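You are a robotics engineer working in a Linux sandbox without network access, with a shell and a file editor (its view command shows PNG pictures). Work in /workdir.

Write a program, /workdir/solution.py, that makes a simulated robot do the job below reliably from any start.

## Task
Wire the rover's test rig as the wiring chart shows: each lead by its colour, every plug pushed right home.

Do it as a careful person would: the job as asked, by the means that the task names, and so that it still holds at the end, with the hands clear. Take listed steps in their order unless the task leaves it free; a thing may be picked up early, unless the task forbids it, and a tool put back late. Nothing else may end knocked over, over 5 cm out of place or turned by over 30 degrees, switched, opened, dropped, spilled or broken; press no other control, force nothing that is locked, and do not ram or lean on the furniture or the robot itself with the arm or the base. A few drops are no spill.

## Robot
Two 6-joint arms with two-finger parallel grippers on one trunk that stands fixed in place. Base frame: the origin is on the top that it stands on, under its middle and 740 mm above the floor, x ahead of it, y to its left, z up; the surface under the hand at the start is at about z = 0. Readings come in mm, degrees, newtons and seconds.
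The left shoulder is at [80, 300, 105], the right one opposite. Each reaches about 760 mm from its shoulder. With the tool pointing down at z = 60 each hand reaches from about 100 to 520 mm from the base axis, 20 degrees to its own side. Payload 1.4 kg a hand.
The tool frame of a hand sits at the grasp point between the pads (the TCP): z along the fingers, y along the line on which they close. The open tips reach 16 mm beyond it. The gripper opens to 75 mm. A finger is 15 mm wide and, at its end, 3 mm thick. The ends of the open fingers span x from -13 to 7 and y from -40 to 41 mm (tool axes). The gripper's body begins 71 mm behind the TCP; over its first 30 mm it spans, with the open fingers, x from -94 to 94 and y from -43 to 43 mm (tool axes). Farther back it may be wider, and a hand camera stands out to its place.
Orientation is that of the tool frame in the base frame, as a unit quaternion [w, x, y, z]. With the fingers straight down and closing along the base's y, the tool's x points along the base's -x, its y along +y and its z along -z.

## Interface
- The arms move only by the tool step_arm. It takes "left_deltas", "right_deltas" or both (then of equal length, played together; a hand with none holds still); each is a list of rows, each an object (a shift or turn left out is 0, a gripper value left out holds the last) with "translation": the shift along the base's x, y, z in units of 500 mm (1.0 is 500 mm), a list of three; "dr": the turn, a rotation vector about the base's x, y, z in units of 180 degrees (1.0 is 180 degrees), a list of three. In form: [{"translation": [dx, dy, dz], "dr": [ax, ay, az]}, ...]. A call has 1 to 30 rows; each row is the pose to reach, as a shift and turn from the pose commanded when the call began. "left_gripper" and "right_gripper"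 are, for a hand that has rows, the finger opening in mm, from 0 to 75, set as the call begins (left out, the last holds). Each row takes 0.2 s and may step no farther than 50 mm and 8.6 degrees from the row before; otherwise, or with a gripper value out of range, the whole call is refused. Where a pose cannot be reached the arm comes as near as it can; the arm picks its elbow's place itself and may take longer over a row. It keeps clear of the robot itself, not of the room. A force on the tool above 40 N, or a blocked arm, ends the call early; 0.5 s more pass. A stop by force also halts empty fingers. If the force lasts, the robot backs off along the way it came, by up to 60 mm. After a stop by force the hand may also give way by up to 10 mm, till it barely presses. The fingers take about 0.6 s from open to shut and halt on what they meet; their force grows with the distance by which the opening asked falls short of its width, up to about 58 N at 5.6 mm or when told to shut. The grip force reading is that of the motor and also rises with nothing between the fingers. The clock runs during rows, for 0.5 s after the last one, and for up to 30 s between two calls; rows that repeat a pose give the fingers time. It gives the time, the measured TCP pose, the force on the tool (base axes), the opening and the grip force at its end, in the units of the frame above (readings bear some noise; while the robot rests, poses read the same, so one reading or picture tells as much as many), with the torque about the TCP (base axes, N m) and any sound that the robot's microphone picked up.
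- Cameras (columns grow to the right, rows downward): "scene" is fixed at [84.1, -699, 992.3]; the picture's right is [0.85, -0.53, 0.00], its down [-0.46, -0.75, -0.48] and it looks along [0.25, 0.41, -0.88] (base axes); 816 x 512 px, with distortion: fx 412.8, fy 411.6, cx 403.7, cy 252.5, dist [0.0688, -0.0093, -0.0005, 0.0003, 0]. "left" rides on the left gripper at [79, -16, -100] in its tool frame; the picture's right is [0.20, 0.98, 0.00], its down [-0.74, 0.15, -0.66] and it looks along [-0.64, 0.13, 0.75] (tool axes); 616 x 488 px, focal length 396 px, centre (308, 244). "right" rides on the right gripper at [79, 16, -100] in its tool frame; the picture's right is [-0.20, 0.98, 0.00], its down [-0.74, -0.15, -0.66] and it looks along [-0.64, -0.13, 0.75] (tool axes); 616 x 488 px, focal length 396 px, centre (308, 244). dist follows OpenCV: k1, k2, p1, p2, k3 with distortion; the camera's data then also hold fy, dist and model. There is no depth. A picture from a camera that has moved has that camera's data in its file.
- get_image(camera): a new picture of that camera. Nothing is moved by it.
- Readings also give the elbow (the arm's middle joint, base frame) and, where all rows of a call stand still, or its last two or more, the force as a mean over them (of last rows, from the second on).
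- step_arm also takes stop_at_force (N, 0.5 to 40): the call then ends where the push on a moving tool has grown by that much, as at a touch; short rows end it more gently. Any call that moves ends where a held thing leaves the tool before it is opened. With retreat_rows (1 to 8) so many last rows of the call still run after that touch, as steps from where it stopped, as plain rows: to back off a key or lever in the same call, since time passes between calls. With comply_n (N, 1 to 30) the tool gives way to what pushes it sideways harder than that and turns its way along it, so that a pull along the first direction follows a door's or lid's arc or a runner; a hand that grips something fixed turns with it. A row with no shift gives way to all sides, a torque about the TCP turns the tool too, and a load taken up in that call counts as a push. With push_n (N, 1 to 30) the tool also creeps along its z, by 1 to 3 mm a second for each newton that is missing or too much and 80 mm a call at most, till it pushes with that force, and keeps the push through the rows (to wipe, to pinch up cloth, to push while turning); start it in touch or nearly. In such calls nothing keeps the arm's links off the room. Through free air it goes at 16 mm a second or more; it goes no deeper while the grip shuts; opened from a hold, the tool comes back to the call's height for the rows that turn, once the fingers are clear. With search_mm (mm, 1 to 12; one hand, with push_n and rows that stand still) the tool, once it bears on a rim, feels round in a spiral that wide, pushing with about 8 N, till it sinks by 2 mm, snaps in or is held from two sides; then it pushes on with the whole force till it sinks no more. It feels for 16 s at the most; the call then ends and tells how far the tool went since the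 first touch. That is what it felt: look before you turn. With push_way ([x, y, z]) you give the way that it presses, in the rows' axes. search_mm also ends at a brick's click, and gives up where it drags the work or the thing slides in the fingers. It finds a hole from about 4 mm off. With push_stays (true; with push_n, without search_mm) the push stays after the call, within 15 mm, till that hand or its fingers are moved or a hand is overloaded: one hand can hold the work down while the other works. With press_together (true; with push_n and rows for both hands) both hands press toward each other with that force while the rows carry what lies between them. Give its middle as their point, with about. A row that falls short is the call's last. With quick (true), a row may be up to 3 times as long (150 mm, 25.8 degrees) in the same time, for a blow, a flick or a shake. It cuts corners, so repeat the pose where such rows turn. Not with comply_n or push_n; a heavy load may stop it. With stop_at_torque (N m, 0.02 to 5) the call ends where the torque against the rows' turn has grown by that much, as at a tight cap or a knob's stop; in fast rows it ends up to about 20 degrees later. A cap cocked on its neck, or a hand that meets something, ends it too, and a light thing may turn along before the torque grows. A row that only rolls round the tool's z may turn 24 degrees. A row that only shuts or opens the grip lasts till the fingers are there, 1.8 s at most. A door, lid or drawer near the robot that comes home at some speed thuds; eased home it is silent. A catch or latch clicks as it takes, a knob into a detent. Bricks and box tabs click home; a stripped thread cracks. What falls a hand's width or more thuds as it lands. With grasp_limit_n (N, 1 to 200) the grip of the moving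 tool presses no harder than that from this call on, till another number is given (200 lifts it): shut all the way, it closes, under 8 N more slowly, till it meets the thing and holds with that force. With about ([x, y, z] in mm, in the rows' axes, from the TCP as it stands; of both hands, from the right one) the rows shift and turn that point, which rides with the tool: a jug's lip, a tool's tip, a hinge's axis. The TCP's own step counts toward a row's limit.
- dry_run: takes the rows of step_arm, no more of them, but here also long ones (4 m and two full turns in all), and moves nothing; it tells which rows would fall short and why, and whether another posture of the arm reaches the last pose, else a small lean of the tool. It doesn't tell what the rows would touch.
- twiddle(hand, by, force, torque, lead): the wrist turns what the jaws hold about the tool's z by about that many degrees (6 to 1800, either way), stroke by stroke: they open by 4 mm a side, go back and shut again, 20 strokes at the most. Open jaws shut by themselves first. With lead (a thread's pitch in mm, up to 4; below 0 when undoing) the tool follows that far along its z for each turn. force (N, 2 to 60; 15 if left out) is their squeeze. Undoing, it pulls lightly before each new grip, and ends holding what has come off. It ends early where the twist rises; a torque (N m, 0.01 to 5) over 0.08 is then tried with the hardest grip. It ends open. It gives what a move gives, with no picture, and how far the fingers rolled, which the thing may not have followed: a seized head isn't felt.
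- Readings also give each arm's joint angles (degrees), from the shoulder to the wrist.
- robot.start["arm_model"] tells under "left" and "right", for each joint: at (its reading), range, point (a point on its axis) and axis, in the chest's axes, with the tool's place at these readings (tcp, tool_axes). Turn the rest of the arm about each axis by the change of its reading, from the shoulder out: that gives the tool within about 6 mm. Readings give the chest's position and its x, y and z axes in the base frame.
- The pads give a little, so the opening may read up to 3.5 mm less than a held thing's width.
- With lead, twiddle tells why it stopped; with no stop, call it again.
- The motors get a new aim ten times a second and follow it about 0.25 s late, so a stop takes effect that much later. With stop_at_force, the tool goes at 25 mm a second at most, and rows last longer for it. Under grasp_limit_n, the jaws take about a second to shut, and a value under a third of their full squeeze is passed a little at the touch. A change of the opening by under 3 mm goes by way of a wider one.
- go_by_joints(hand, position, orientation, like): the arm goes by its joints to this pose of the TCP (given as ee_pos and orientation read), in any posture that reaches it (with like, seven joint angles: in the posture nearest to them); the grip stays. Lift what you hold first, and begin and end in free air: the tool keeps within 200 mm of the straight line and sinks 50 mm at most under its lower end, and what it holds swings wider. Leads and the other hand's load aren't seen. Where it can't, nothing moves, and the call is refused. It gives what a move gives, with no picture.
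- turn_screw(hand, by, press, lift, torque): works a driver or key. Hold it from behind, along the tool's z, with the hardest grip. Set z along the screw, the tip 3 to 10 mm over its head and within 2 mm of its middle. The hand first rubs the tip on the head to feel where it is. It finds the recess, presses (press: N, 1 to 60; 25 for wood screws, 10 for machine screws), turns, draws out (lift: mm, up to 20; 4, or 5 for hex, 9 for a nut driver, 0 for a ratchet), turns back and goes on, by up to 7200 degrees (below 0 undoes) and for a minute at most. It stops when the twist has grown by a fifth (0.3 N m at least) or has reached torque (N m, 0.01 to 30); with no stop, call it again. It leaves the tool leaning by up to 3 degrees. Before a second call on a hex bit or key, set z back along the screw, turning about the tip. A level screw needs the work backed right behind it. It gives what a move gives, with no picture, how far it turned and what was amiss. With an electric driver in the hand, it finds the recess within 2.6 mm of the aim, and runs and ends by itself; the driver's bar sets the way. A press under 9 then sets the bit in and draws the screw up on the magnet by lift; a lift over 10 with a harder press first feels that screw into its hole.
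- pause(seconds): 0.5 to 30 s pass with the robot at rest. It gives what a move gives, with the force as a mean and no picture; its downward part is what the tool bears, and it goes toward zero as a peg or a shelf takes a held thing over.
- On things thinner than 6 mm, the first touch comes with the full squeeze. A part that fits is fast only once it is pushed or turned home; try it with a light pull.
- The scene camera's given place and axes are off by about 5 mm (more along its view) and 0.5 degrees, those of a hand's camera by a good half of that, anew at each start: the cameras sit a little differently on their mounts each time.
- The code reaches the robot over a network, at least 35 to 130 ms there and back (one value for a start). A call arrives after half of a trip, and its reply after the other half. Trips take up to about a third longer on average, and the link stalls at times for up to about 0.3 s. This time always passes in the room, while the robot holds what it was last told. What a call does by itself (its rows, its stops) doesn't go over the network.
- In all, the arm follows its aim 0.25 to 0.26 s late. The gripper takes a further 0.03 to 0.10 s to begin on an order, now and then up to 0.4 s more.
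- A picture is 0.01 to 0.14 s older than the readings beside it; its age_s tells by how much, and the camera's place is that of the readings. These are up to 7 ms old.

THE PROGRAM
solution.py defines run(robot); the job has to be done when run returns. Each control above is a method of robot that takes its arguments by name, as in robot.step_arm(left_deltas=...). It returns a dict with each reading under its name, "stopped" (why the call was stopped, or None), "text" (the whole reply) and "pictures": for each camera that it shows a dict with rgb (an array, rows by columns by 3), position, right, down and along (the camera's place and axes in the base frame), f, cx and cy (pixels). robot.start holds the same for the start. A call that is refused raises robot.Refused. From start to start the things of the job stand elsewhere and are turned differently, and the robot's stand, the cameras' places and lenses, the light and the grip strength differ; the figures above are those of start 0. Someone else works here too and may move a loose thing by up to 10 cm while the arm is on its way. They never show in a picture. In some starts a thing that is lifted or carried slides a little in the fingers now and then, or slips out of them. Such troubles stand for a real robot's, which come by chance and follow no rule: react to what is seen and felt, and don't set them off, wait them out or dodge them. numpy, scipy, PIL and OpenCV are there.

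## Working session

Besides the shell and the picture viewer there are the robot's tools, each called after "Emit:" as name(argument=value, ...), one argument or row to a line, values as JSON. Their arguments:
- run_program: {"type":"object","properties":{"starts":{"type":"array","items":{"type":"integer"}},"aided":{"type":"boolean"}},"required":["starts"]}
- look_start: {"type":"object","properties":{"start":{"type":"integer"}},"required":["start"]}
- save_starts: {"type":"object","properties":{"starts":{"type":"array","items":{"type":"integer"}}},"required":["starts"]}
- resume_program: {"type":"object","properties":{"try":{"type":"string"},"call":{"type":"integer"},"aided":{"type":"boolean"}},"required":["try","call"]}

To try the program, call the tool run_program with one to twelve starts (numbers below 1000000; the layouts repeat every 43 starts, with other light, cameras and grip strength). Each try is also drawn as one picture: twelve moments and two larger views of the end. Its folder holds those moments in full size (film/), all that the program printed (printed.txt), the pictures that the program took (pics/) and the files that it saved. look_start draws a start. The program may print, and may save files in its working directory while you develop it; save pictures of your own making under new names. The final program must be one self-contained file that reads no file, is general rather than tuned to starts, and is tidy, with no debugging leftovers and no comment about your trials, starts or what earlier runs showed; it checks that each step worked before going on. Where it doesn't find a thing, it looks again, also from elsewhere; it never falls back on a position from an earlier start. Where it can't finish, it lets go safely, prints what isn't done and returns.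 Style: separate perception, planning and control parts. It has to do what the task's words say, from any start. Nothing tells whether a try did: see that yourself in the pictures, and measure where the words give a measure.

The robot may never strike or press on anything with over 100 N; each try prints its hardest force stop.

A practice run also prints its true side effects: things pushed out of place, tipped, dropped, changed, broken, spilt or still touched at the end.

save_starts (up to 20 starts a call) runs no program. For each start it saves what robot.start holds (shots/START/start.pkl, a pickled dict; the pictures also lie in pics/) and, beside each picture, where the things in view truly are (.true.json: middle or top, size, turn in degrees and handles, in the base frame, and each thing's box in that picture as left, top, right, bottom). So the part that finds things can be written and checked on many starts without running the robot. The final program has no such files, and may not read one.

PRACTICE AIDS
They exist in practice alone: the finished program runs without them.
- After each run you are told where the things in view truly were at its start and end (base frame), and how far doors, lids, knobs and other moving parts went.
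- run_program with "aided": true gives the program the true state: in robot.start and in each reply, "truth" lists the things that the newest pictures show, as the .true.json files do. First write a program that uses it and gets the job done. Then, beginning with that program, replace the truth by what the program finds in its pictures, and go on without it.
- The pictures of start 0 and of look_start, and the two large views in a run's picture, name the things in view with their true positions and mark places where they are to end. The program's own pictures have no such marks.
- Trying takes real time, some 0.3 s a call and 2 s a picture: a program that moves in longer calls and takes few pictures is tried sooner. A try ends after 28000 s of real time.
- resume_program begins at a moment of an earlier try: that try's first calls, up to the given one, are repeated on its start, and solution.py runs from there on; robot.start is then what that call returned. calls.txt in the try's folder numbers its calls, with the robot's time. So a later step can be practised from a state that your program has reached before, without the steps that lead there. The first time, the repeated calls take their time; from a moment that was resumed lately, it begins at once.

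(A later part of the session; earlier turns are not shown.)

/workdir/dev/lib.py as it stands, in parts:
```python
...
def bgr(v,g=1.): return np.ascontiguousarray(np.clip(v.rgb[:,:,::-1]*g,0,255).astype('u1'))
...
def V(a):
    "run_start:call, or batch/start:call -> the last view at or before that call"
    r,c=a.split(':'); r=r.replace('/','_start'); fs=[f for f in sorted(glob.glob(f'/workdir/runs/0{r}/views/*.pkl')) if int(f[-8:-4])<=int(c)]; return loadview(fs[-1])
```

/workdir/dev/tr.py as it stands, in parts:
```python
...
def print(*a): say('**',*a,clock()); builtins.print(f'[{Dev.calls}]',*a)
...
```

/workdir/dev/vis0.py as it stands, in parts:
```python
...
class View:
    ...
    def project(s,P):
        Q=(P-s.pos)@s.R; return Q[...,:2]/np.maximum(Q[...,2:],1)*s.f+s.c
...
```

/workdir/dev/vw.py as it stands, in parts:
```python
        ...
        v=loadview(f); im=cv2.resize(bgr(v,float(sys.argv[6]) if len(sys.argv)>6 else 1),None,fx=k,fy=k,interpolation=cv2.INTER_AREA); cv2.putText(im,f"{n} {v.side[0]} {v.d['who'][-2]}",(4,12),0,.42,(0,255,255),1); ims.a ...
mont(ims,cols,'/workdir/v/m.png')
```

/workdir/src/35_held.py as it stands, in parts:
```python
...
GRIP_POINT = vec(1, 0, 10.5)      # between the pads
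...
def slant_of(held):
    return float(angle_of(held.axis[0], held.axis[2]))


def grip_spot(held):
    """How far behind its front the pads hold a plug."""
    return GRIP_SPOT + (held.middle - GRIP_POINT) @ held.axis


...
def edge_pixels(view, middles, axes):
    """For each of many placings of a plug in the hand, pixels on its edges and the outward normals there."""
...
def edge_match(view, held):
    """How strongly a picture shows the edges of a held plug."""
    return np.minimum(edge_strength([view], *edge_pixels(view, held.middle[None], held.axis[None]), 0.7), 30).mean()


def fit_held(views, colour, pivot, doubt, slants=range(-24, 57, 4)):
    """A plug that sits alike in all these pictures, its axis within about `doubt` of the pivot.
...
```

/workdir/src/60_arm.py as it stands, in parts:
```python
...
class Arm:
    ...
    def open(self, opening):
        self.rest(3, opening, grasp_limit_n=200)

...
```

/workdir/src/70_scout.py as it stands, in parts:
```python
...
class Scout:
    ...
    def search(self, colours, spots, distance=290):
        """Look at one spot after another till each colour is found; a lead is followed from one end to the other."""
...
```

```bash
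cd /workdir && cat src/60_arm.py dev/tr.py dev/hooks.py dev/lib.py dv.sh mk.sh
```

```text
# ======================================================================================
# Control: the arms
# ======================================================================================

class Setback(Exception):
    """A step that did not work out; the job looks again and tries anew."""


class Snag(Setback):
    """The held lead has caught on the hand, and would drag the rig along."""


class GiveUp(Exception):
    """Something without which the job cannot go on."""


class Link:
    """The robot, with its latest readings and the sounds heard so far."""

    def __init__(self, robot):
        self.robot = robot
        self.reply = robot.start
        self.sounds = []

    def call(self, control, **arguments):
        try:
            reply = getattr(self.robot, control)(**arguments)
        except self.robot.Refused as refusal:
            raise Setback(f"a call was refused: {refusal}") from refusal
        self.sounds += [line for line in reply.get("text", "").splitlines() if "heard" in line]
        if control != "get_image":
            self.reply = reply
        return reply

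    def count(self, sound):
        return sum(line.count(sound) for line in self.sounds)


class Arm:
    """Moves one arm through true poses, leading each joint by the lag that its friction causes."""

    LAG = vec(0.4, 0.9, 0.95, 1.0, 0.9, 0.75)
    ROW_SHIFT, ROW_TURN, ROWS = 40, 7.5, 30

    def __init__(self, link, side, calibration):
        self.link, self.side, self.calibration = link, side, calibration
        start = link.robot.start
        self.given_mount = tool_reading(start, side).inverse() @ camera_reading(start["pictures"][side])
        self.mount = self.given_mount
        self.command = self.joints
        self.yield_here()

    @property
    def joints(self):
        return inverse(self.side, tool_reading(self.link.reply, self.side))

    @property
    def pose(self):
        return self.calibration.tool(self.side, self.joints)

    @property
    def opening(self):
        return self.link.reply[self.side + "_gripper_width"]

    @property
    def squeeze(self):
        return self.link.reply[self.side + "_finger_force"]

    def joints_for(self, pose):
        q = self.calibration.joints(self.side, pose)
        if q is None:
            raise Setback("a pose is out of reach")
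        return q

    def look(self):
        picture = self.link.call("get_image", camera=self.side)["pictures"][self.side]
        joints = inverse(self.side, camera_reading(picture) @ self.given_mount.inverse())
        view = View(picture, self.side, joints, self.mount, self.opening)
        view.tool = self.calibration.tool(self.side, joints)
        return view

    def yield_here(self):
        """Make the pose that the arm is in the commanded one."""
        reply, here = self.link.reply, self.joints
        with suppress(Setback):
            self.link.call("go_by_joints", hand=self.side, position=list(reply[self.side + "_ee_pos"]),
                           orientation=list(reply[self.side + "_orientation"]))
            self.command = here

    def play(self, commands, opening=None, **options):
        """Send joint commands, a row for each at the least."""
        rows = []
        commands = [np.clip(command, JOINT_MIN + 1, JOINT_MAX - 1) for command in commands]
        for start, end in zip([self.command] + commands, commands):
            rows += self._rows_between(start, end)
        for first in range(0, len(rows), self.ROWS):
            batch = rows[first:first + self.ROWS]
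            arguments = {self.side + "_deltas": self._deltas(batch), **options}
            if opening is not None:
                arguments[self.side + "_gripper"] = opening
            reply = self.link.call("step_arm", **arguments)
            self.command = self.joints if reply["stopped"] else batch[-1]
            if reply["stopped"] or "out of reach" in reply["text"]:
                self.yield_here()
                raise Setback(f"the {self.side} arm was stopped: {reply['stopped'] or 'out of reach'}")

    def rest(self, rows=2, opening=None, **options):
        self.play([self.command] * rows, opening, **options)

    def follow(self, targets, load=0., **options):
        """Go through joint readings, with a `load` added to the commands."""
        q = self.joints
        lead = np.clip(self.command - q, -self.LAG, self.LAG)
        commands = []
        for target in targets:
            moved = np.abs(target - q) > 0.08
            lead = np.where(moved, self.LAG * np.sign(target - q), lead)
            q = np.where(moved, target, q)
            commands.append(target + lead + load)
        self.play(commands + commands[-1:] * 2, **options)

    def line(self, goal, about=ORIGIN, step=25, **options):
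        """Go straight, by `step` a row."""
        start = self.pose
        count = 1 + int(max(norm(goal.at(about) - start.at(about)) / step, norm(turn_of(goal.R @ start.R.T)) / 6))
        self.follow([self.joints_for(start.towards(goal, (i + 1) / count, about)) for i in range(count)], **options)

    def settle(self, goal, about=ORIGIN, within=1.2):
        """Take out what the last move fell short by."""
        target = self.joints_for(goal)
        for _ in range(3):
            if norm(self.pose.at(about) - goal.at(about)) < within:
                return
            miss = target - self.joints
            taut = (self.command - self.joints) * np.sign(miss) > 0.5 * self.LAG
            command = np.where(taut, self.command + miss, target + 0.8 * self.LAG * np.sign(miss))
            self.play([np.where(np.abs(miss) < 0.1, self.command, command)] * 2)

    def loading(self, point, force):
        """The command beyond the joints' readings that presses a point of the tool on with this force."""
        torque = np.degrees(jacobian(self.side, self.joints, point)).T @ force / 1000
        return np.degrees(torque / STIFFNESS)

    def press(self, point, way, axes):
        """Push a point of the tool along a way, harder and harder, till the caller has had enough.

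        After each step, this yields its force and how far the point went in it.
        """
        start, gone = self.pose.at(point), 0.
        for force in (3, 7, 11, 15, 19):
            goal = Pose.placing(point, start + way * (gone + 2.5), axes)
            self.follow([self.joints_for(goal)], load=self.loading(point, way * force))
            before, gone = gone, (self.pose.at(point) - start) @ way
            yield force, gone - before

    def relax(self):
        self.play([self.joints] * 2)

    def open(self, opening):
        self.rest(3, opening, grasp_limit_n=200)

    def grip_firmly(self):
        self.rest(4, 0, grasp_limit_n=200)

    def grip_gently(self):
        """Close slowly on something that stands fast, and only then grip it firmly."""
        self.rest(8, 0, grasp_limit_n=6)
        self.grip_firmly()

    def grip_lightly(self):
        """Ease a firm grip, so that a plug can swivel between the pads."""
        for _ in range(4):
            self.rest(3, grasp_limit_n=1)
            if self.squeeze < 7.5:
                return
            self.grip_firmly()
        raise Setback("the grip would not ease")

    @property
    def holds_plug(self):
        return 9 < self.opening < 12.8

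    def _rows_between(self, start, end):
        count = 1
        while True:
            joints = [start + (end - start) * i / count for i in range(count + 1)]
            poses = [forward(self.side, q) for q in joints]
            worst = max(max(norm(b.p - a.p) / self.ROW_SHIFT, norm(turn_of(b.R @ a.R.T)) / self.ROW_TURN)
                        for a, b in zip(poses, poses[1:]))
            if worst <= 1:
                return joints[1:]
            count = int(count * worst) + 1

    def _deltas(self, rows):
        start = forward(self.side, self.command)
        return [{"translation": list((pose.p - start.p) / 500), "dr": list(turn_of(pose.R @ start.R.T) / 180)}
                for pose in (forward(self.side, q) for q in rows)]


import builtins
_log=None
def say(*a):
    global _log
    _log=_log or open('log.txt','w'); builtins.print(f'[{Dev.calls}]',*a,file=_log,flush=True)
T0=_time.time()
def clock(): return 't%.0f w%.0f c%.0f'%(Dev.job.link.reply['time'],_time.time()-T0,_time.process_time())
def print(*a): say('**',*a,clock()); builtins.print(f'[{Dev.calls}]',*a)
def hs(h): return 'slant %.1f s %.1f x %.1f y %.1f sc %.2f'%(slant_of(h),grip_spot(h),h.middle[0]+(10.5-h.middle[2])*h.axis[0]/h.axis[2],h.middle[1],h.score)
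def rl(p): return Dev.room.rig.local(p).round(0)
_short=short
def short(x):
    if isinstance(x,Layout): return f'L({SOCKET_NAMES[x.socket]} end {rl(x.free_end.middle)[:2]} land {rl(x.landing)[:2]})'
    if isinstance(x,Plug): return f'{x.colour}{x.middle.round(0)} rig{rl(x.middle)[:2]} y{x.yaw:.0f} d{x.dip:.0f} s{x.score:.2f}'
    return _short(x) if not isinstance(x,(tuple,list)) else '['+' '.join(short(y) for y in x[:6])+']'
def true_gaps():
    return ' '.join('%s%.1f'%(t['name'][0],t['centre'][2]-51) for t in Dev.truth if t['name'].endswith('jack plug') and 45<t['centre'][2]<66)
_sw=Handler.swivel
def _swivel(self,arm,slant,layout):
    f=Planner.swivel
    def g(s,*a):
        r=f(s,*a); say('  swivel',short(r)); return r
    Planner.swivel=g
    try: _sw(self,arm,slant,layout)
    finally: Planner.swivel=f
Handler.swivel=_swivel
_press=Arm.press
def press(self,point,way,axes):
    for force,step in _press(self,point,way,axes):
        say('      press',way[2],force,'step %.1f depth %.1f'%(step,TOP-self.pose.at(point)[2]),'w',self.opening,'F',self.link.reply[self.side+'_contact_force'],'turn',turn_of(self.pose.R@axes.T)); yield force,step
Arm.press=press
after(Insertion,'_aim',lambda s,r,tip,goal,w: setattr(s,'note','aim %s h %.1f lean %.1f'%((s._landing(r,tip,goal[2])-goal)[:2],s._read(tip)[2]-goal[2],s.lean)))
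after(Insertion,'_lower',lambda s,r,tip,floor: say('    ',s.note,'lower',r,'%.1f'%(s._read(tip)[2]-floor)) if r else setattr(s,'note',s.note+' lag %.1f'%(s.arm.command-s.arm.joints)[1]))
after(Insertion,'_measure_miss',lambda s,r: say('    ',s.note,'miss',r if r is None else s.scout.room.rig.R.T@r,hs(s.held),len(s.views),'lean %.1f'%s.lean))
after(Insertion,'_push',lambda s,r: say('    PUSH',r,s.colour,SOCKET_NAMES[s.socket],hs(s.held),clock()))
after(Insertion,'_approach',lambda s,r: say('    approach',hs(s.held),'turn %.0f'%wrap(heading(-r[:,0])-heading(s.scout.room.rig.R[:,1]))))
_il=Insertion.look
def il(s):
    first=s.held is None; r=_il(s)
    if first: say('   sits',s.plug_sits_well(),hs(s.held))
    return r
Insertion.look=il
after(Scout,'gap_seen',lambda s,r,arm,k: say('    gap',SOCKET_NAMES[k],s.room.seated[k],r,'true',true_gaps()))
Dev.audit=False
_gaps=Scout.seated_gaps
def gaps(s):
    Dev.audit=True; r=_gaps(s); Dev.audit=False; say('AUDIT',r,'true',true_gaps(),clock()); return r
Scout.seated_gaps=gaps
after(Arm,'grip_firmly',lambda s,r: None if s.holds_plug else say('   grip',s.opening,s.squeeze,'at',s.pose.at(GRIP_POINT)))
after(Scout,'register',lambda s,r,v: None if r or (v.sample(v.clear,s.room.rig.at(MARKS[None]))>.9).sum()<5 else say('   (not registered)'))
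after(Scout,'read_chart',lambda s,r: say('chart',s.room.chart.p,'%.0f'%heading(s.room.chart.R[:,0]),r))
after(Scout,'calibrate',lambda s,r: say('rig',s.room.rig.p,'%.0f'%heading(s.room.rig.R[:,0]),s.worker.side,clock()))
after(Scout,'find_rig_again',lambda s,r: say('rig',s.room.rig.p,'%.0f'%heading(s.room.rig.R[:,0])))
after(Scout,'search',lambda s,r,cols,*a: [say('search',short(s.room.plugs[c])) for c in cols])
trace(Handler,'pick','lay_down','lay_out','unplug','put_down','push_again'); trace(Job,'reseat','rearrange','lay_out_anew'); trace(Insertion,'sweep')
_init=Job.__init__
def _job(self,robot):
    Dev.job=self; _init(self,Spy(robot)); Dev.room=self.room
Job.__init__=_job
def capped(f):
    def g(self,*a):
        if _time.time()>DEADLINE or Dev.setbacks>=MAX_SETBACKS: raise GiveUp('dev cap')
        return f(self,*a)
    return g
Dev.setbacks=0
after(Job,'recover',lambda s,r,*a: setattr(Dev,'setbacks',Dev.setbacks+1))
Job.first_end=capped(Job.first_end); Job.second_end=capped(Job.second_end)
Insertion.note=''
def lead_truth(col):
    p=[t for t in Dev.truth if t['name']==col+' jack plug' and 50<t['centre'][2]<58]; l=[t for t in Dev.truth if t['name']==col+' patch lead']
    tw=wrap(p[0]['yaw']+p[1]['yaw']-2*heading(np.subtract(p[0]['centre'],p[1]['centre']))) if len(p)==2 else np.nan
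    return 'twist %.0f yaws %s z %s'%(tw,[t['yaw'] for t in p],l and (l[0]['centre'][2],l[0]['top_z']))
def heights(): return ' '.join('%s%.0f'%(t['name'][0],t['centre'][2]) for t in Dev.truth if t['name'].endswith('patch lead') and t['centre'][2]>25)
after(Planner,'twist',lambda s,r,a,*k: say('TWIST',s.room.seated[a],'%.0f'%r,lead_truth(s.room.seated[a]),'|',heights()))
_turn=Handler.turn
def turn(s,arm,col,k,axes,angle):
    b=s.room.rig; r=_turn(s,arm,col,k,axes,angle); say('TURN',col,angle,lead_truth(col),'|',heights(),'rig moved',(s.room.rig.p-b.p)[:2],'%.1f'%wrap(heading(s.room.rig.R[:,0])-heading(b.R[:,0])),clock()); return r
Handler.turn=turn
Job.reseat=capped(Job.reseat)

# ---------------------------------------------------------------- development hooks
import pickle, os, time as _time
np.set_printoptions(precision=1,suppress=True,linewidth=220)
class Dev:
    n=0; rigs=[]; views=[]; truth=[]; link=None; calls=0
def say(*a): print(f'[{Dev.calls}]',*a)
class Spy:
    def __init__(s,r): s._r=r; s.start=r.start; s.Refused=r.Refused
    def __getattr__(s,k):
        f=getattr(s._r,k)
        def g(**a):
            Dev.calls+=1; r=f(**a)
            if k=='get_image': Dev.truth=r.get('truth') or []; Dev.rigs=Dev.rigs or [t for t in Dev.truth if t['name']=='test rig']
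            for l in r.get('text','').splitlines():
                if k!='dry_run' and ('heard' in l or 'reach' in l): say('   !',l[:200])
            if r.get('stopped'): say('   ! stopped',r['stopped'])
            return r
        return g
_look=Arm.look
def look(self):
    v=_look(self); import traceback
    d=dict(rgb=cv2.imencode('.png',v.rgb.astype('u1'))[1],f=v.f,centre=v.centre,side=v.side,joints=v.joints,mount=(v.mount.p,v.mount.R),opening=v.opening,
           tool=(v.tool.p,v.tool.R),state=self.calibration.state.copy(),truth=Dev.truth,who=[f.name for f in traceback.extract_stack()[-5:-1]],call=Dev.calls)
    os.makedirs('views',exist_ok=True); pickle.dump(d,open(f'views/{Dev.calls:04d}.pkl','wb')); return v
Arm.look=look
def true_plugs(col,cal=None):
    out=[]
    for t in Dev.truth:
        if t['name']==col+' jack plug':
            a,b=t['yaw']+90,t['tilt']; out.append((vec(*t['centre']),vec(sin(b)*cos(a),sin(b)*sin(a),cos(b))))
    return out
def trace(cls,*names):
    for n in names:
        def wrap_(f,n=n):
            def g(self,*a,**k):
                say('>',n,*[short(x) for x in a]); t=_time.process_time()
                try: r=f(self,*a,**k)
                except Setback as e: say('  SETBACK in',n,e); raise
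                if r is not None: say('  <',n,short(r),'%.0fs'%(_time.process_time()-t))
                return r
            return g
        setattr(cls,n,wrap_(getattr(cls,n)))
def short(x):
    if isinstance(x,Plug): return f'{x.colour}{x.middle} y{x.yaw:.0f} d{x.dip:.0f} s{x.score:.2f}'
    if isinstance(x,Arm): return x.side
    if isinstance(x,Grasp): return f'G({x.side} t{x.tilt} {"away" if x.pin_away else "toward"})'
    if isinstance(x,Swivel): return f'S({Dev.room.rig.local(x.corner)} y{x.yaw:.0f} a{x.slant:.0f} t{x.last_tilt})'
    if isinstance(x,Pose): return f'P({x.p})'
    if isinstance(x,View): return 'view'
    if isinstance(x,(tuple,list)): return '['+' '.join(short(y) for y in x[:6])+']'
    if isinstance(x,float): return '%.2f'%x
    return str(x)[:60]
def true_rig():
    r=Dev.rig_truth; return Pose(vec(*r['centre'][:2],0)+rot_z(r['yaw'])@[0,-60,0],rot_z(r['yaw']))
def held_true(arm,col,fresh=True):
    "true centre (s=11) and pin direction of the held plug, in my world frame"
    if fresh: arm.link.robot.get_image(camera=arm.side); Dev.calls-=0
    P=arm.pose; W=Dev.room.rig@true_rig().inverse()
    for t in Dev.truth:
        if t['name']==col+' jack plug' and norm(W.at(vec(*t['centre']))-P.p)<45:
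            f=level(heading(np.cross(P.R[:,1],UP))); return W.at(vec(*t['centre'])),t['tilt'],f
def held_truth(arm,col,msg=''):
    r=held_true(arm,col); P=arm.pose
    if r is None: return say('   truth',msg,'not seen; w',arm.opening)
    tilt=angle_of(P.R[:,2]@r[2],-P.R[2,2]); say('   truth',msg,'centre in tool',P.local(r[0]),'slant %.0f (or %.0f)'%(tilt-r[1],tilt+r[1]),'w',arm.opening,arm.squeeze)
def set_world(room,robot):
    T=[t for t in (robot.start.get('truth') or [])+Dev.rigs if t['name']=='test rig']; Dev.room=room
    if T: Dev.rig_truth=T[0]; say('rig error',room.rig.p-true_rig().p,'%.1f'%wrap(heading(room.rig.R[:,0])-T[0]['yaw']))
def after(cls,name,fn):
    f=getattr(cls,name)
    def g(self,*a,**k):
        r=f(self,*a,**k); fn(self,r,*a); return r
    setattr(cls,name,g)
import glob,pickle,sys,time,json; sys.path.insert(0,'/workdir'); from mont import mont
for f in sorted(glob.glob('/workdir/src/*.py')): exec(compile(open(f).read(),f,'exec'))
np.set_printoptions(precision=2,suppress=True,linewidth=200)
def bgr(v,g=1.): return np.ascontiguousarray(np.clip(v.rgb[:,:,::-1]*g,0,255).astype('u1'))
def draw(im,v,p,col=(0,255,0),txt=''):
    px=np.clip(v.project(p.point([-14,0,16,28,46])),-999,2000).astype(int); cv2.line(im,px[0],px[-1],col,1); cv2.circle(im,px[0],2,(0,0,255),-1); cv2.circle(im,px[1],2,(255,0,0),-1)
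    a=unit(np.cross(p.axis,p.middle-v.camera.p))
    for w in(-1,1): cv2.polylines(im,[(v.project(p.point([0,25,28,28,36,36,46])+np.outer([6,6,4.5,3.6,2.55,1.65,1.65],a)*w)*8).astype('i4')],False,col,1,cv2.LINE_AA,3)
    cv2.putText(im,txt,px[2]+[14,0],0,.45,col,1)
def loadview(f):
    d=pickle.load(open(f,'rb')); v=View(dict(rgb=cv2.imdecode(d['rgb'],1),f=d['f'],cx=d['centre'][0]+.5,cy=d['centre'][1]+.5),d['side'],d['joints'],Pose(*d['mount']),d['opening']); v.tool=Pose(*d['tool']); v.d=d; v.rig=Calibration._rig(d['state']); return v
def V(a):
    "run_start:call, or batch/start:call -> the last view at or before that call"
    r,c=a.split(':'); r=r.replace('/','_start'); fs=[f for f in sorted(glob.glob(f'/workdir/runs/0{r}/views/*.pkl')) if int(f[-8:-4])<=int(c)]; return loadview(fs[-1])
#!/bin/bash
# dv.sh minutes setbacks : development build that stops after so many minutes from now
cd /workdir; echo "DEADLINE,MAX_SETBACKS=$(( $(date +%s) + $1*60 )),$2" > dev/cap.py; ./mk.sh dev/cap.py dev/tr.py
#!/bin/bash
# mk.sh dev files... : development build; no arguments: the clean program
cd /workdir; if [ $# -gt 0 ]; then cat src/*.py dev/hooks.py "$@" > solution.py; else cat src/*.py > solution.py; fi; python3 -m py_compile solution.py
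```

```bash
cd /workdir && cp -r src old/src046 && cat dev/ed.py dev/ls.py && python3 - <<'E'
import re,glob,numpy as np
rows=[]
for f in glob.glob('runs/04[3-6]_*/log.txt'):
    un=False
    for l in open(f):
        if '> unplug' in l: un=True
        if '> pick' in l: un=False
        m=re.search(r'(approach|miss).*slant (\S+) s (\S+) x (\S+) y (\S+) sc (\S+)',l)
        if m: rows.append((un,)+tuple(map(float,m.groups()[1:])))
r=np.array(rows)
for un in (0,1):
    a=r[r[:,0]==un]; print('unplugged',un,len(a),'score pct',np.percentile(a[:,5],[2,5,10,25,50,75]),'x',np.percentile(a[:,3],[5,25,50,75,95]),'slant',np.percentile(a[:,1],[5,25,50,75,95]),'s',np.percentile(a[:,2],[5,25,50,75,95]))
    for lo,hi in((-9,0),(0,2),(2,4),(4,6),(6,12)):
        b=a[(a[:,3]>=lo)&(a[:,3]<hi)]
        if len(b): print('  x',lo,hi,len(b),np.percentile(b[:,5],[5,25,50]))
    for lo,hi in((-9,5),(5,10),(10,15),(15,20),(20,28),(28,50)):
        b=a[(a[:,1]>=lo)&(a[:,1]<hi)]
        if len(b): print('  slant',lo,hi,len(b),np.percentile(b[:,5],[5,25,50]))
E
```

```text
def sub(f,a,b):
    f=f if '/' in f else [__import__('glob').glob(f'/workdir/src/{f}*')][0][0]
    s=open(f).read(); assert s.count(a)==1,(f,a[:70],s.count(a)); open(f,'w').write(s.replace(a,b))
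def cut(f,a,b,new):
    "replace from a up to (not including) b; b None = end"
    f=f if '/' in f else [__import__('glob').glob(f'/workdir/src/{f}*')][0][0]
    s=open(f).read(); assert s.count(a)==1,(f,a[:70],s.count(a)); i=s.index(a); j=len(s) if b is None else s.index(b,i+1); open(f,'w').write(s[:i]+new+s[j:])
# ls.py run from to : views in a range
import sys,glob,pickle
b,s=sys.argv[1].split('/')
print(' '.join(f"{d['call']}{d['who'][-2][:9]}" for f in sorted(glob.glob(f'/workdir/runs/{int(b):03d}_start{s}/views/*.pkl')) if int(sys.argv[2])<=int(f.split('/')[-1][:-4])<=int(sys.argv[3]) for d in [pickle.load(open(f,'rb'))]))
unplugged 0 779 score pct [0.63  0.7   0.74  0.805 0.87  0.92 ] x [ 4.5  6.9  8.3  9.6 11.8] slant [-2.01  4.75  9.7  13.9  21.5 ] s [ 8.49 12.3  14.4  16.3  19.2 ]
  x -9 0 2 [0.563 0.615 0.68 ]
  x 0 2 4 [0.6845 0.7025 0.735 ]
  x 2 4 25 [0.682 0.73  0.77 ]
  x 4 6 65 [0.634 0.75  0.82 ]
  x 6 12 648 [0.71 0.82 0.88]
  slant -9 5 198 [0.68 0.81 0.85]
  slant 5 10 206 [0.72 0.79 0.87]
  slant 10 15 219 [0.71 0.81 0.89]
  slant 15 20 110 [0.6645 0.79   0.9   ]
  slant 20 28 40 [0.6955 0.8475 0.9   ]
  slant 28 50 6 [0.725  0.7775 0.825 ]
unplugged 1 183 score pct [0.3992 0.501  0.54   0.6    0.67   0.72  ] x [-0.18  1.4   2.4   3.6   5.19] slant [ 9.2 10.4 11.2 12.1 20.1] s [11.3  13.15 14.4  15.7  17.38]
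  x -9 0 9 [0.528 0.56  0.61 ]
  x 0 2 62 [0.53 0.61 0.67]
  x 2 4 74 [0.55   0.6225 0.68  ]
  x 4 6 30 [0.487 0.6   0.65 ]
  x 6 12 6 [0.3625 0.385  0.465 ]
  slant 5 10 26 [0.5475 0.625  0.7   ]
  slant 10 15 139 [0.549 0.62  0.68 ]
  slant 15 20 5 [0.544 0.56  0.61 ]
  slant 20 28 6 [0.3725 0.415  0.56  ]
  slant 28 50 4 [0.3675 0.3975 0.455 ]
```

```bash
cd /workdir && grep -h "\*\* " runs/04[3-6]_*/log.txt | sed -E 's/\[[0-9]+\] \*\* //; s/ t[0-9]+ w.*//; s/(red|green|blue|yellow|white)/X/g' | cut -c1-110 | sort | uniq -c | sort -rn | head -30; sed -n 1,74p src/20_kinematics.py | grep -n "FINGER\|FOOT\|JOINT_M"
```

```text
     19 Trying again: the fingers did not close on the X plug alone.
     19 Trying again: the X plug lies out of reach.
     17 Trying again: there is no room to swivel the X plug.
     17 Trying again: the X plug slipped out of the fingers.
     17 Trying again: the X plug sits badly in the fingers.
     17 Every lead is wiX as the chart shows.
     16 Trying again: the X plug is not where it was seen.
     11 Trying again: the left arm was stopped: out of reach.
     11 Trying again: neither arm reaches the X lead.
     10 Trying again: the right arm was stopped: out of reach.
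      7 Trying again: the X lead was not found.
      6 Trying again: the right arm was stopped: stopped in row 2 (right hand): the force on the tool passed its limit
      6 Trying again: the left arm was stopped: stopped in row 2 (left hand): the force on the tool passed its limit a
      5 Not done, since dev cap. Still to be wiX: X, X.
      4 Not done, since not every plug was seen to be right home. Still to be wiX: none.
      4 Not done, since dev cap. Still to be wiX: X.
      3 Trying again: the right arm was stopped: stopped in row 3 (right hand): the held thing left the tool; the comm
      2 Trying again: the left arm was stopped: stopped in row 3 (left hand): the force on the tool passed its limit a
      2 Trying again: the X plug has left socket D.
      2 Trying again: socket LIGHT STRIP could not be made out.
      2 Trying again: socket LEFT MOTOR could not be made out.
      2 Trying again: a call was refused: it found no way there; nothing moved.
      2 Not done, since dev cap. Still to be wiX: none.
      2 Not done, since dev cap. Still to be wiX: X, X, X.
      1 Trying again: the right arm was stopped: stopped in row 2 (right hand): the held thing left the tool; the comm
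      1 Trying again: the right arm was stopped: stopped in row 16 (right hand): the held thing left the tool; the com
      1 Trying again: the right arm was stopped: stopped in row 16 (right hand): the arm was blocked; the commanded po
      1 Trying again: the right arm was stopped: stopped in row 1 (right hand): the held thing left the tool; the comm
      1 Trying again: the left arm was stopped: stopped in row 4 (left hand): the force on the tool passed its limit a
      1 Trying again: the left arm was stopped: stopped in row 11 (left hand): the force on the tool passed its limit 
7:FOOT = {"left": vec(60, 300, 0), "right": vec(60, -300, 0)}
13:JOINT_MIN = vec(-148, -88, 2, -88, 2, -118)
14:JOINT_MAX = vec(173, 118, 175, 88, 178, 118)
16:FINGER_APEX = vec(5, 1.2, 15.3)                  # as the camera sees it; y from the pad's face
17:FINGER_HULL = np.array([[6, 0, 16], [6, 3, 16], [-8, 0, 16], [-8, 3, 16], [6, 8, -16], [6, 23, -50],
25:    shoulder = FOOT[side] + turret @ SHOULDER
30:    axes = hang @ rot_x(m * (90 - q[4])) @ rot_z(-m * q[5]) @ FINGERS_DOWN
41:    wrist = pose.at(-WRIST_TO_TCP) - FOOT[side]
46:    roll = heading((rot_x(-lean) @ rot_y(-pitch) @ axes @ FINGERS_DOWN)[:, 0])
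```

```bash
cd /workdir && for f in runs/04[3-6]_*/log.txt; do grep -B4 "Trying again.*sits badly" $f | grep -v press | cut -c1-150 | sed "s|^|$(echo $f | cut -c7-16) |" ; done | tail -75
```

```text
43_start20 [778] ** Trying again: the yellow plug sits badly in the fingers. t1219 w2326 c111
44_start13 [1499]     approach slant 10.2 s 15.2 x 0.1 y 0.2 sc 0.62 turn -0
44_start13 [1512]      aim [-1.6 -1.3] h 8.7 lean 1.1 lag 1.9 miss [ 2.9 -5.8  0. ] slant -13.5 s 17.1 x 4.0 y -0.6 sc 0.52 1 lean 22.4
44_start13 [1514]   SETBACK in reseat the white plug sits badly in the fingers
44_start13 [1514] ** Trying again: the white plug sits badly in the fingers. t2192 w4521 c181
44_start15 [1238]     approach slant 11.3 s 13.4 x 1.8 y -0.1 sc 0.58 turn -0
44_start15 [1248]      aim [-0.7 -0.9] h 6.1 lean 1.3 lag 1.6 miss None slant 55.6 s 18.1 x 11.3 y 1.0 sc 0.43 3 lean 40.1
44_start15 [1250]   SETBACK in reseat the green plug sits badly in the fingers
44_start15 [1250] ** Trying again: the green plug sits badly in the fingers. t1961 w3966 c152
44_start15 --
44_start15 [1393]      aim [-1.8 -0.8] h 6.4 lean 1.2 lag 1.7 miss [ 5.6 14.   0. ] slant 49.6 s 28.9 x -9.5 y 0.7 sc 0.51 2 lean 32.7
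44_start15 [1395]   SETBACK in lay_out_anew the green plug sits badly in the fingers
44_start15 [1395]   SETBACK in rearrange the green plug sits badly in the fingers
44_start15 [1395] ** Trying again: the green plug sits badly in the fingers. t2218 w4355 c173
44_start19 [929]   swivel S([-150.  -41.    0.] y-17 a-63 t30)
44_start19 [950]    (not registered)
44_start19 [950]    sits True slant 40.6 s 8.9 x 3.8 y -1.1 sc 0.40
44_start19 [952]    (not registered)
44_start19 [952] ** Trying again: the red plug sits badly in the fingers. t1406 w3158 c121
44_start19 --
44_start19 [1500]   swivel S([ -0.  -28.   18.5] y-23 a-45 t30)
44_start19 [1519]    sits False slant 50.7 s 5.7 x 10.8 y -1.5 sc 0.28
44_start19 [1519]   swivel S([170.  35.   0.] y82 a-45 t21)
44_start19 [1538]    sits False slant 37.8 s 23.0 x 7.3 y 0.2 sc 0.26
44_start19 [1538] ** Trying again: the white plug sits badly in the fingers. t2289 w4769 c188
44_start22 [1312]     approach slant 11.5 s 14.2 x 1.1 y 0.3 sc 0.69 turn 15
44_start22 [1321]      aim [-1.  -0.5] h 7.1 lean 1.4 lag 1.6 miss [ 7.7 -5.4  0. ] slant -12.7 s 16.4 x 4.7 y -0.4 sc 0.45 3 lean 23.4
44_start22 [1323]   SETBACK in reseat the white plug sits badly in the fingers
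44_start22 [1323] ** Trying again: the white plug sits badly in the fingers. t1907 w4015 c158
44_start3/ [565]    sits False slant 62.1 s 14.4 x 6.3 y -0.1 sc 0.50
44_start3/ [565]   swivel S([170.  10.   0.] y83 a-45 t30)
44_start3/ [614]    (not registered)
44_start3/ [614]    sits False slant 64.7 s 14.1 x 3.7 y 0.4 sc 0.61
44_start3/ [614] ** Trying again: the white plug sits badly in the fingers. t947 w1830 c89
44_start37 [626]   SETBACK in lay_out_anew the green plug sits badly in the fingers
44_start37 [626]   SETBACK in rearrange the green plug sits badly in the fingers
44_start37 [626] ** Trying again: the green plug sits badly in the fingers. t1010 w1789 c99
46_start15 [635] > sweep -90
46_start15 [637]     approach slant 8.4 s 15.8 x 1.1 y 0.4 sc 0.37 turn -15
46_start15 [650]   SETBACK in reseat the white plug sits badly in the fingers
46_start15 [650]   SETBACK in reseat the white plug sits badly in the fingers
46_start15 [650] ** Trying again: the white plug sits badly in the fingers. t980 w1884 c51
46_start16 [251]   < pick [green[ 127. -688.    1.] rig[511. -36.] y-176 d3 s0.37 G(right t28 away)] 1s
46_start16 [251] > lay_out right L(D end [232.  38.] land [291. 103.]) 335
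46_start16 [254]   swivel S([ 54.  -28.   18.5] y-12 a-59 t35)
46_start16 [274]    sits False slant -4.5 s 3.5 x 7.4 y 0.4 sc 0.72
46_start16 [274] ** Trying again: the green plug sits badly in the fingers. t401 w692 c26
46_start28 [947]    sits False slant -24.5 s 8.8 x 4.4 y -0.4 sc 0.47
46_start28 [947]   swivel S([-150.  -41.    0.] y-10 a-45 t35)
46_start28 [968]    (not registered)
46_start28 [968]    sits False slant -23.9 s 8.6 x 4.4 y -0.5 sc 0.46
46_start28 [968] ** Trying again: the red plug sits badly in the fingers. t1493 w3157 c133
46_start28 --
46_start28 [1024]   swivel S([-150.  -41.    0.] y-10 a-45 t35)
46_start28 [1044]    (not registered)
46_start28 [1044]    sits True slant 25.0 s 13.8 x 3.3 y 0.8 sc 0.49
46_start28 [1046]    (not registered)
46_start28 [1046] ** Trying again: the red plug sits badly in the fingers. t1628 w3469 c155
46_start28 --
46_start28 [1123]    sits False slant 50.2 s 14.0 x 6.8 y 1.2 sc 0.50
46_start28 [1123]   swivel S([-150.  -41.    0.] y-10 a-45 t35)
46_start28 [1143]    (not registered)
46_start28 [1143]    sits False slant 51.7 s 14.1 x 7.8 y 1.2 sc 0.46
46_start28 [1143] ** Trying again: the red plug sits badly in the fingers. t1794 w3818 c177
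46_start28 --
46_start28 [1188]   swivel S([-150.  -41.    0.] y-10 a-61 t35)
46_start28 [1210]    (not registered)
46_start28 [1210]    sits True slant 35.7 s 16.6 x -3.8 y 1.7 sc 0.41
46_start28 [1212]    (not registered)
46_start28 [1212] ** Trying again: the red plug sits badly in the fingers. t1923 w4058 c204
46_start29 [800]   swivel S([-170.  -20.    0.] y-71 a-45 t31)
46_start29 [818]    sits False slant 62.2 s 12.7 x 13.9 y 0.5 sc 0.55
46_start29 [818]   swivel S([-170.  -20.    0.] y-71 a-45 t31)
46_start29 [835]    sits False slant 59.4 s 12.5 x 6.4 y 0.7 sc 0.49
46_start29 [835] ** Trying again: the red plug sits badly in the fingers. t1230 w2486 c74
```

```bash
cd /workdir && export OMP_NUM_THREADS=1 && cat > dev/hf.py <<'E'
from lib import *
ims=[]
for a,col in (('44/13:1512','white'),('44/15:1248','green'),('44/15:1393','green'),('44/22:1321','white'),('46/15:637','white'),('46/15:650','white')):
    v=V(a); h=fit_held([v],col,GRIP_POINT,3); n=fit_held([v],col,GRIP_POINT,3,[8,12,16])
    print(a,'free %.1f s %.1f sc %.2f em %.1f'%(slant_of(h),grip_spot(h),h.score,edge_match(v,h)),'near %.1f s %.1f sc %.2f em %.1f'%(slant_of(n),grip_spot(n),n.score,edge_match(v,n)))
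    im=cv2.resize(bgr(v,1.3),None,fx=3,fy=3,interpolation=cv2.INTER_CUBIC)
    for p,c in((h,(0,0,255)),(n,(255,255,0))):
        for q in edge_pixels(v,p.middle[None],p.axis[None])[0][0]: cv2.circle(im,((q+.5)*3).astype(int),1,c,-1)
    c=((v.project(GRIP_POINT,v.mount))*3).astype(int); ims.append(im[c[1]-170:c[1]+190,c[0]-160:c[0]+160])
cv2.imwrite('/workdir/v/m.png',np.vstack([np.hstack(ims[:3]),np.hstack(ims[3:])]))
E
cd dev && python3 hf.py
```

```text
44/13:1512 free -13.3 s 18.9 sc 0.51 em 17.1 near 11.1 s 31.7 sc 0.38 em 14.4
44/15:1248 free 45.7 s 17.3 sc 0.40 em 13.7 near 21.3 s 29.5 sc 0.30 em 11.5
44/15:1393 free 48.8 s 28.6 sc 0.41 em 11.3 near 14.5 s 26.6 sc 0.59 em 14.6
44/22:1321 free -12.0 s 18.3 sc 0.53 em 16.5 near 18.1 s 20.6 sc 0.49 em 14.8
46/15:637 free 8.4 s 15.8 sc 0.37 em 15.4 near 8.4 s 15.8 sc 0.37 em 15.4
46/15:650 free 8.4 s 15.8 sc 0.37 em 15.4 near 8.4 s 15.8 sc 0.37 em 15.4
```

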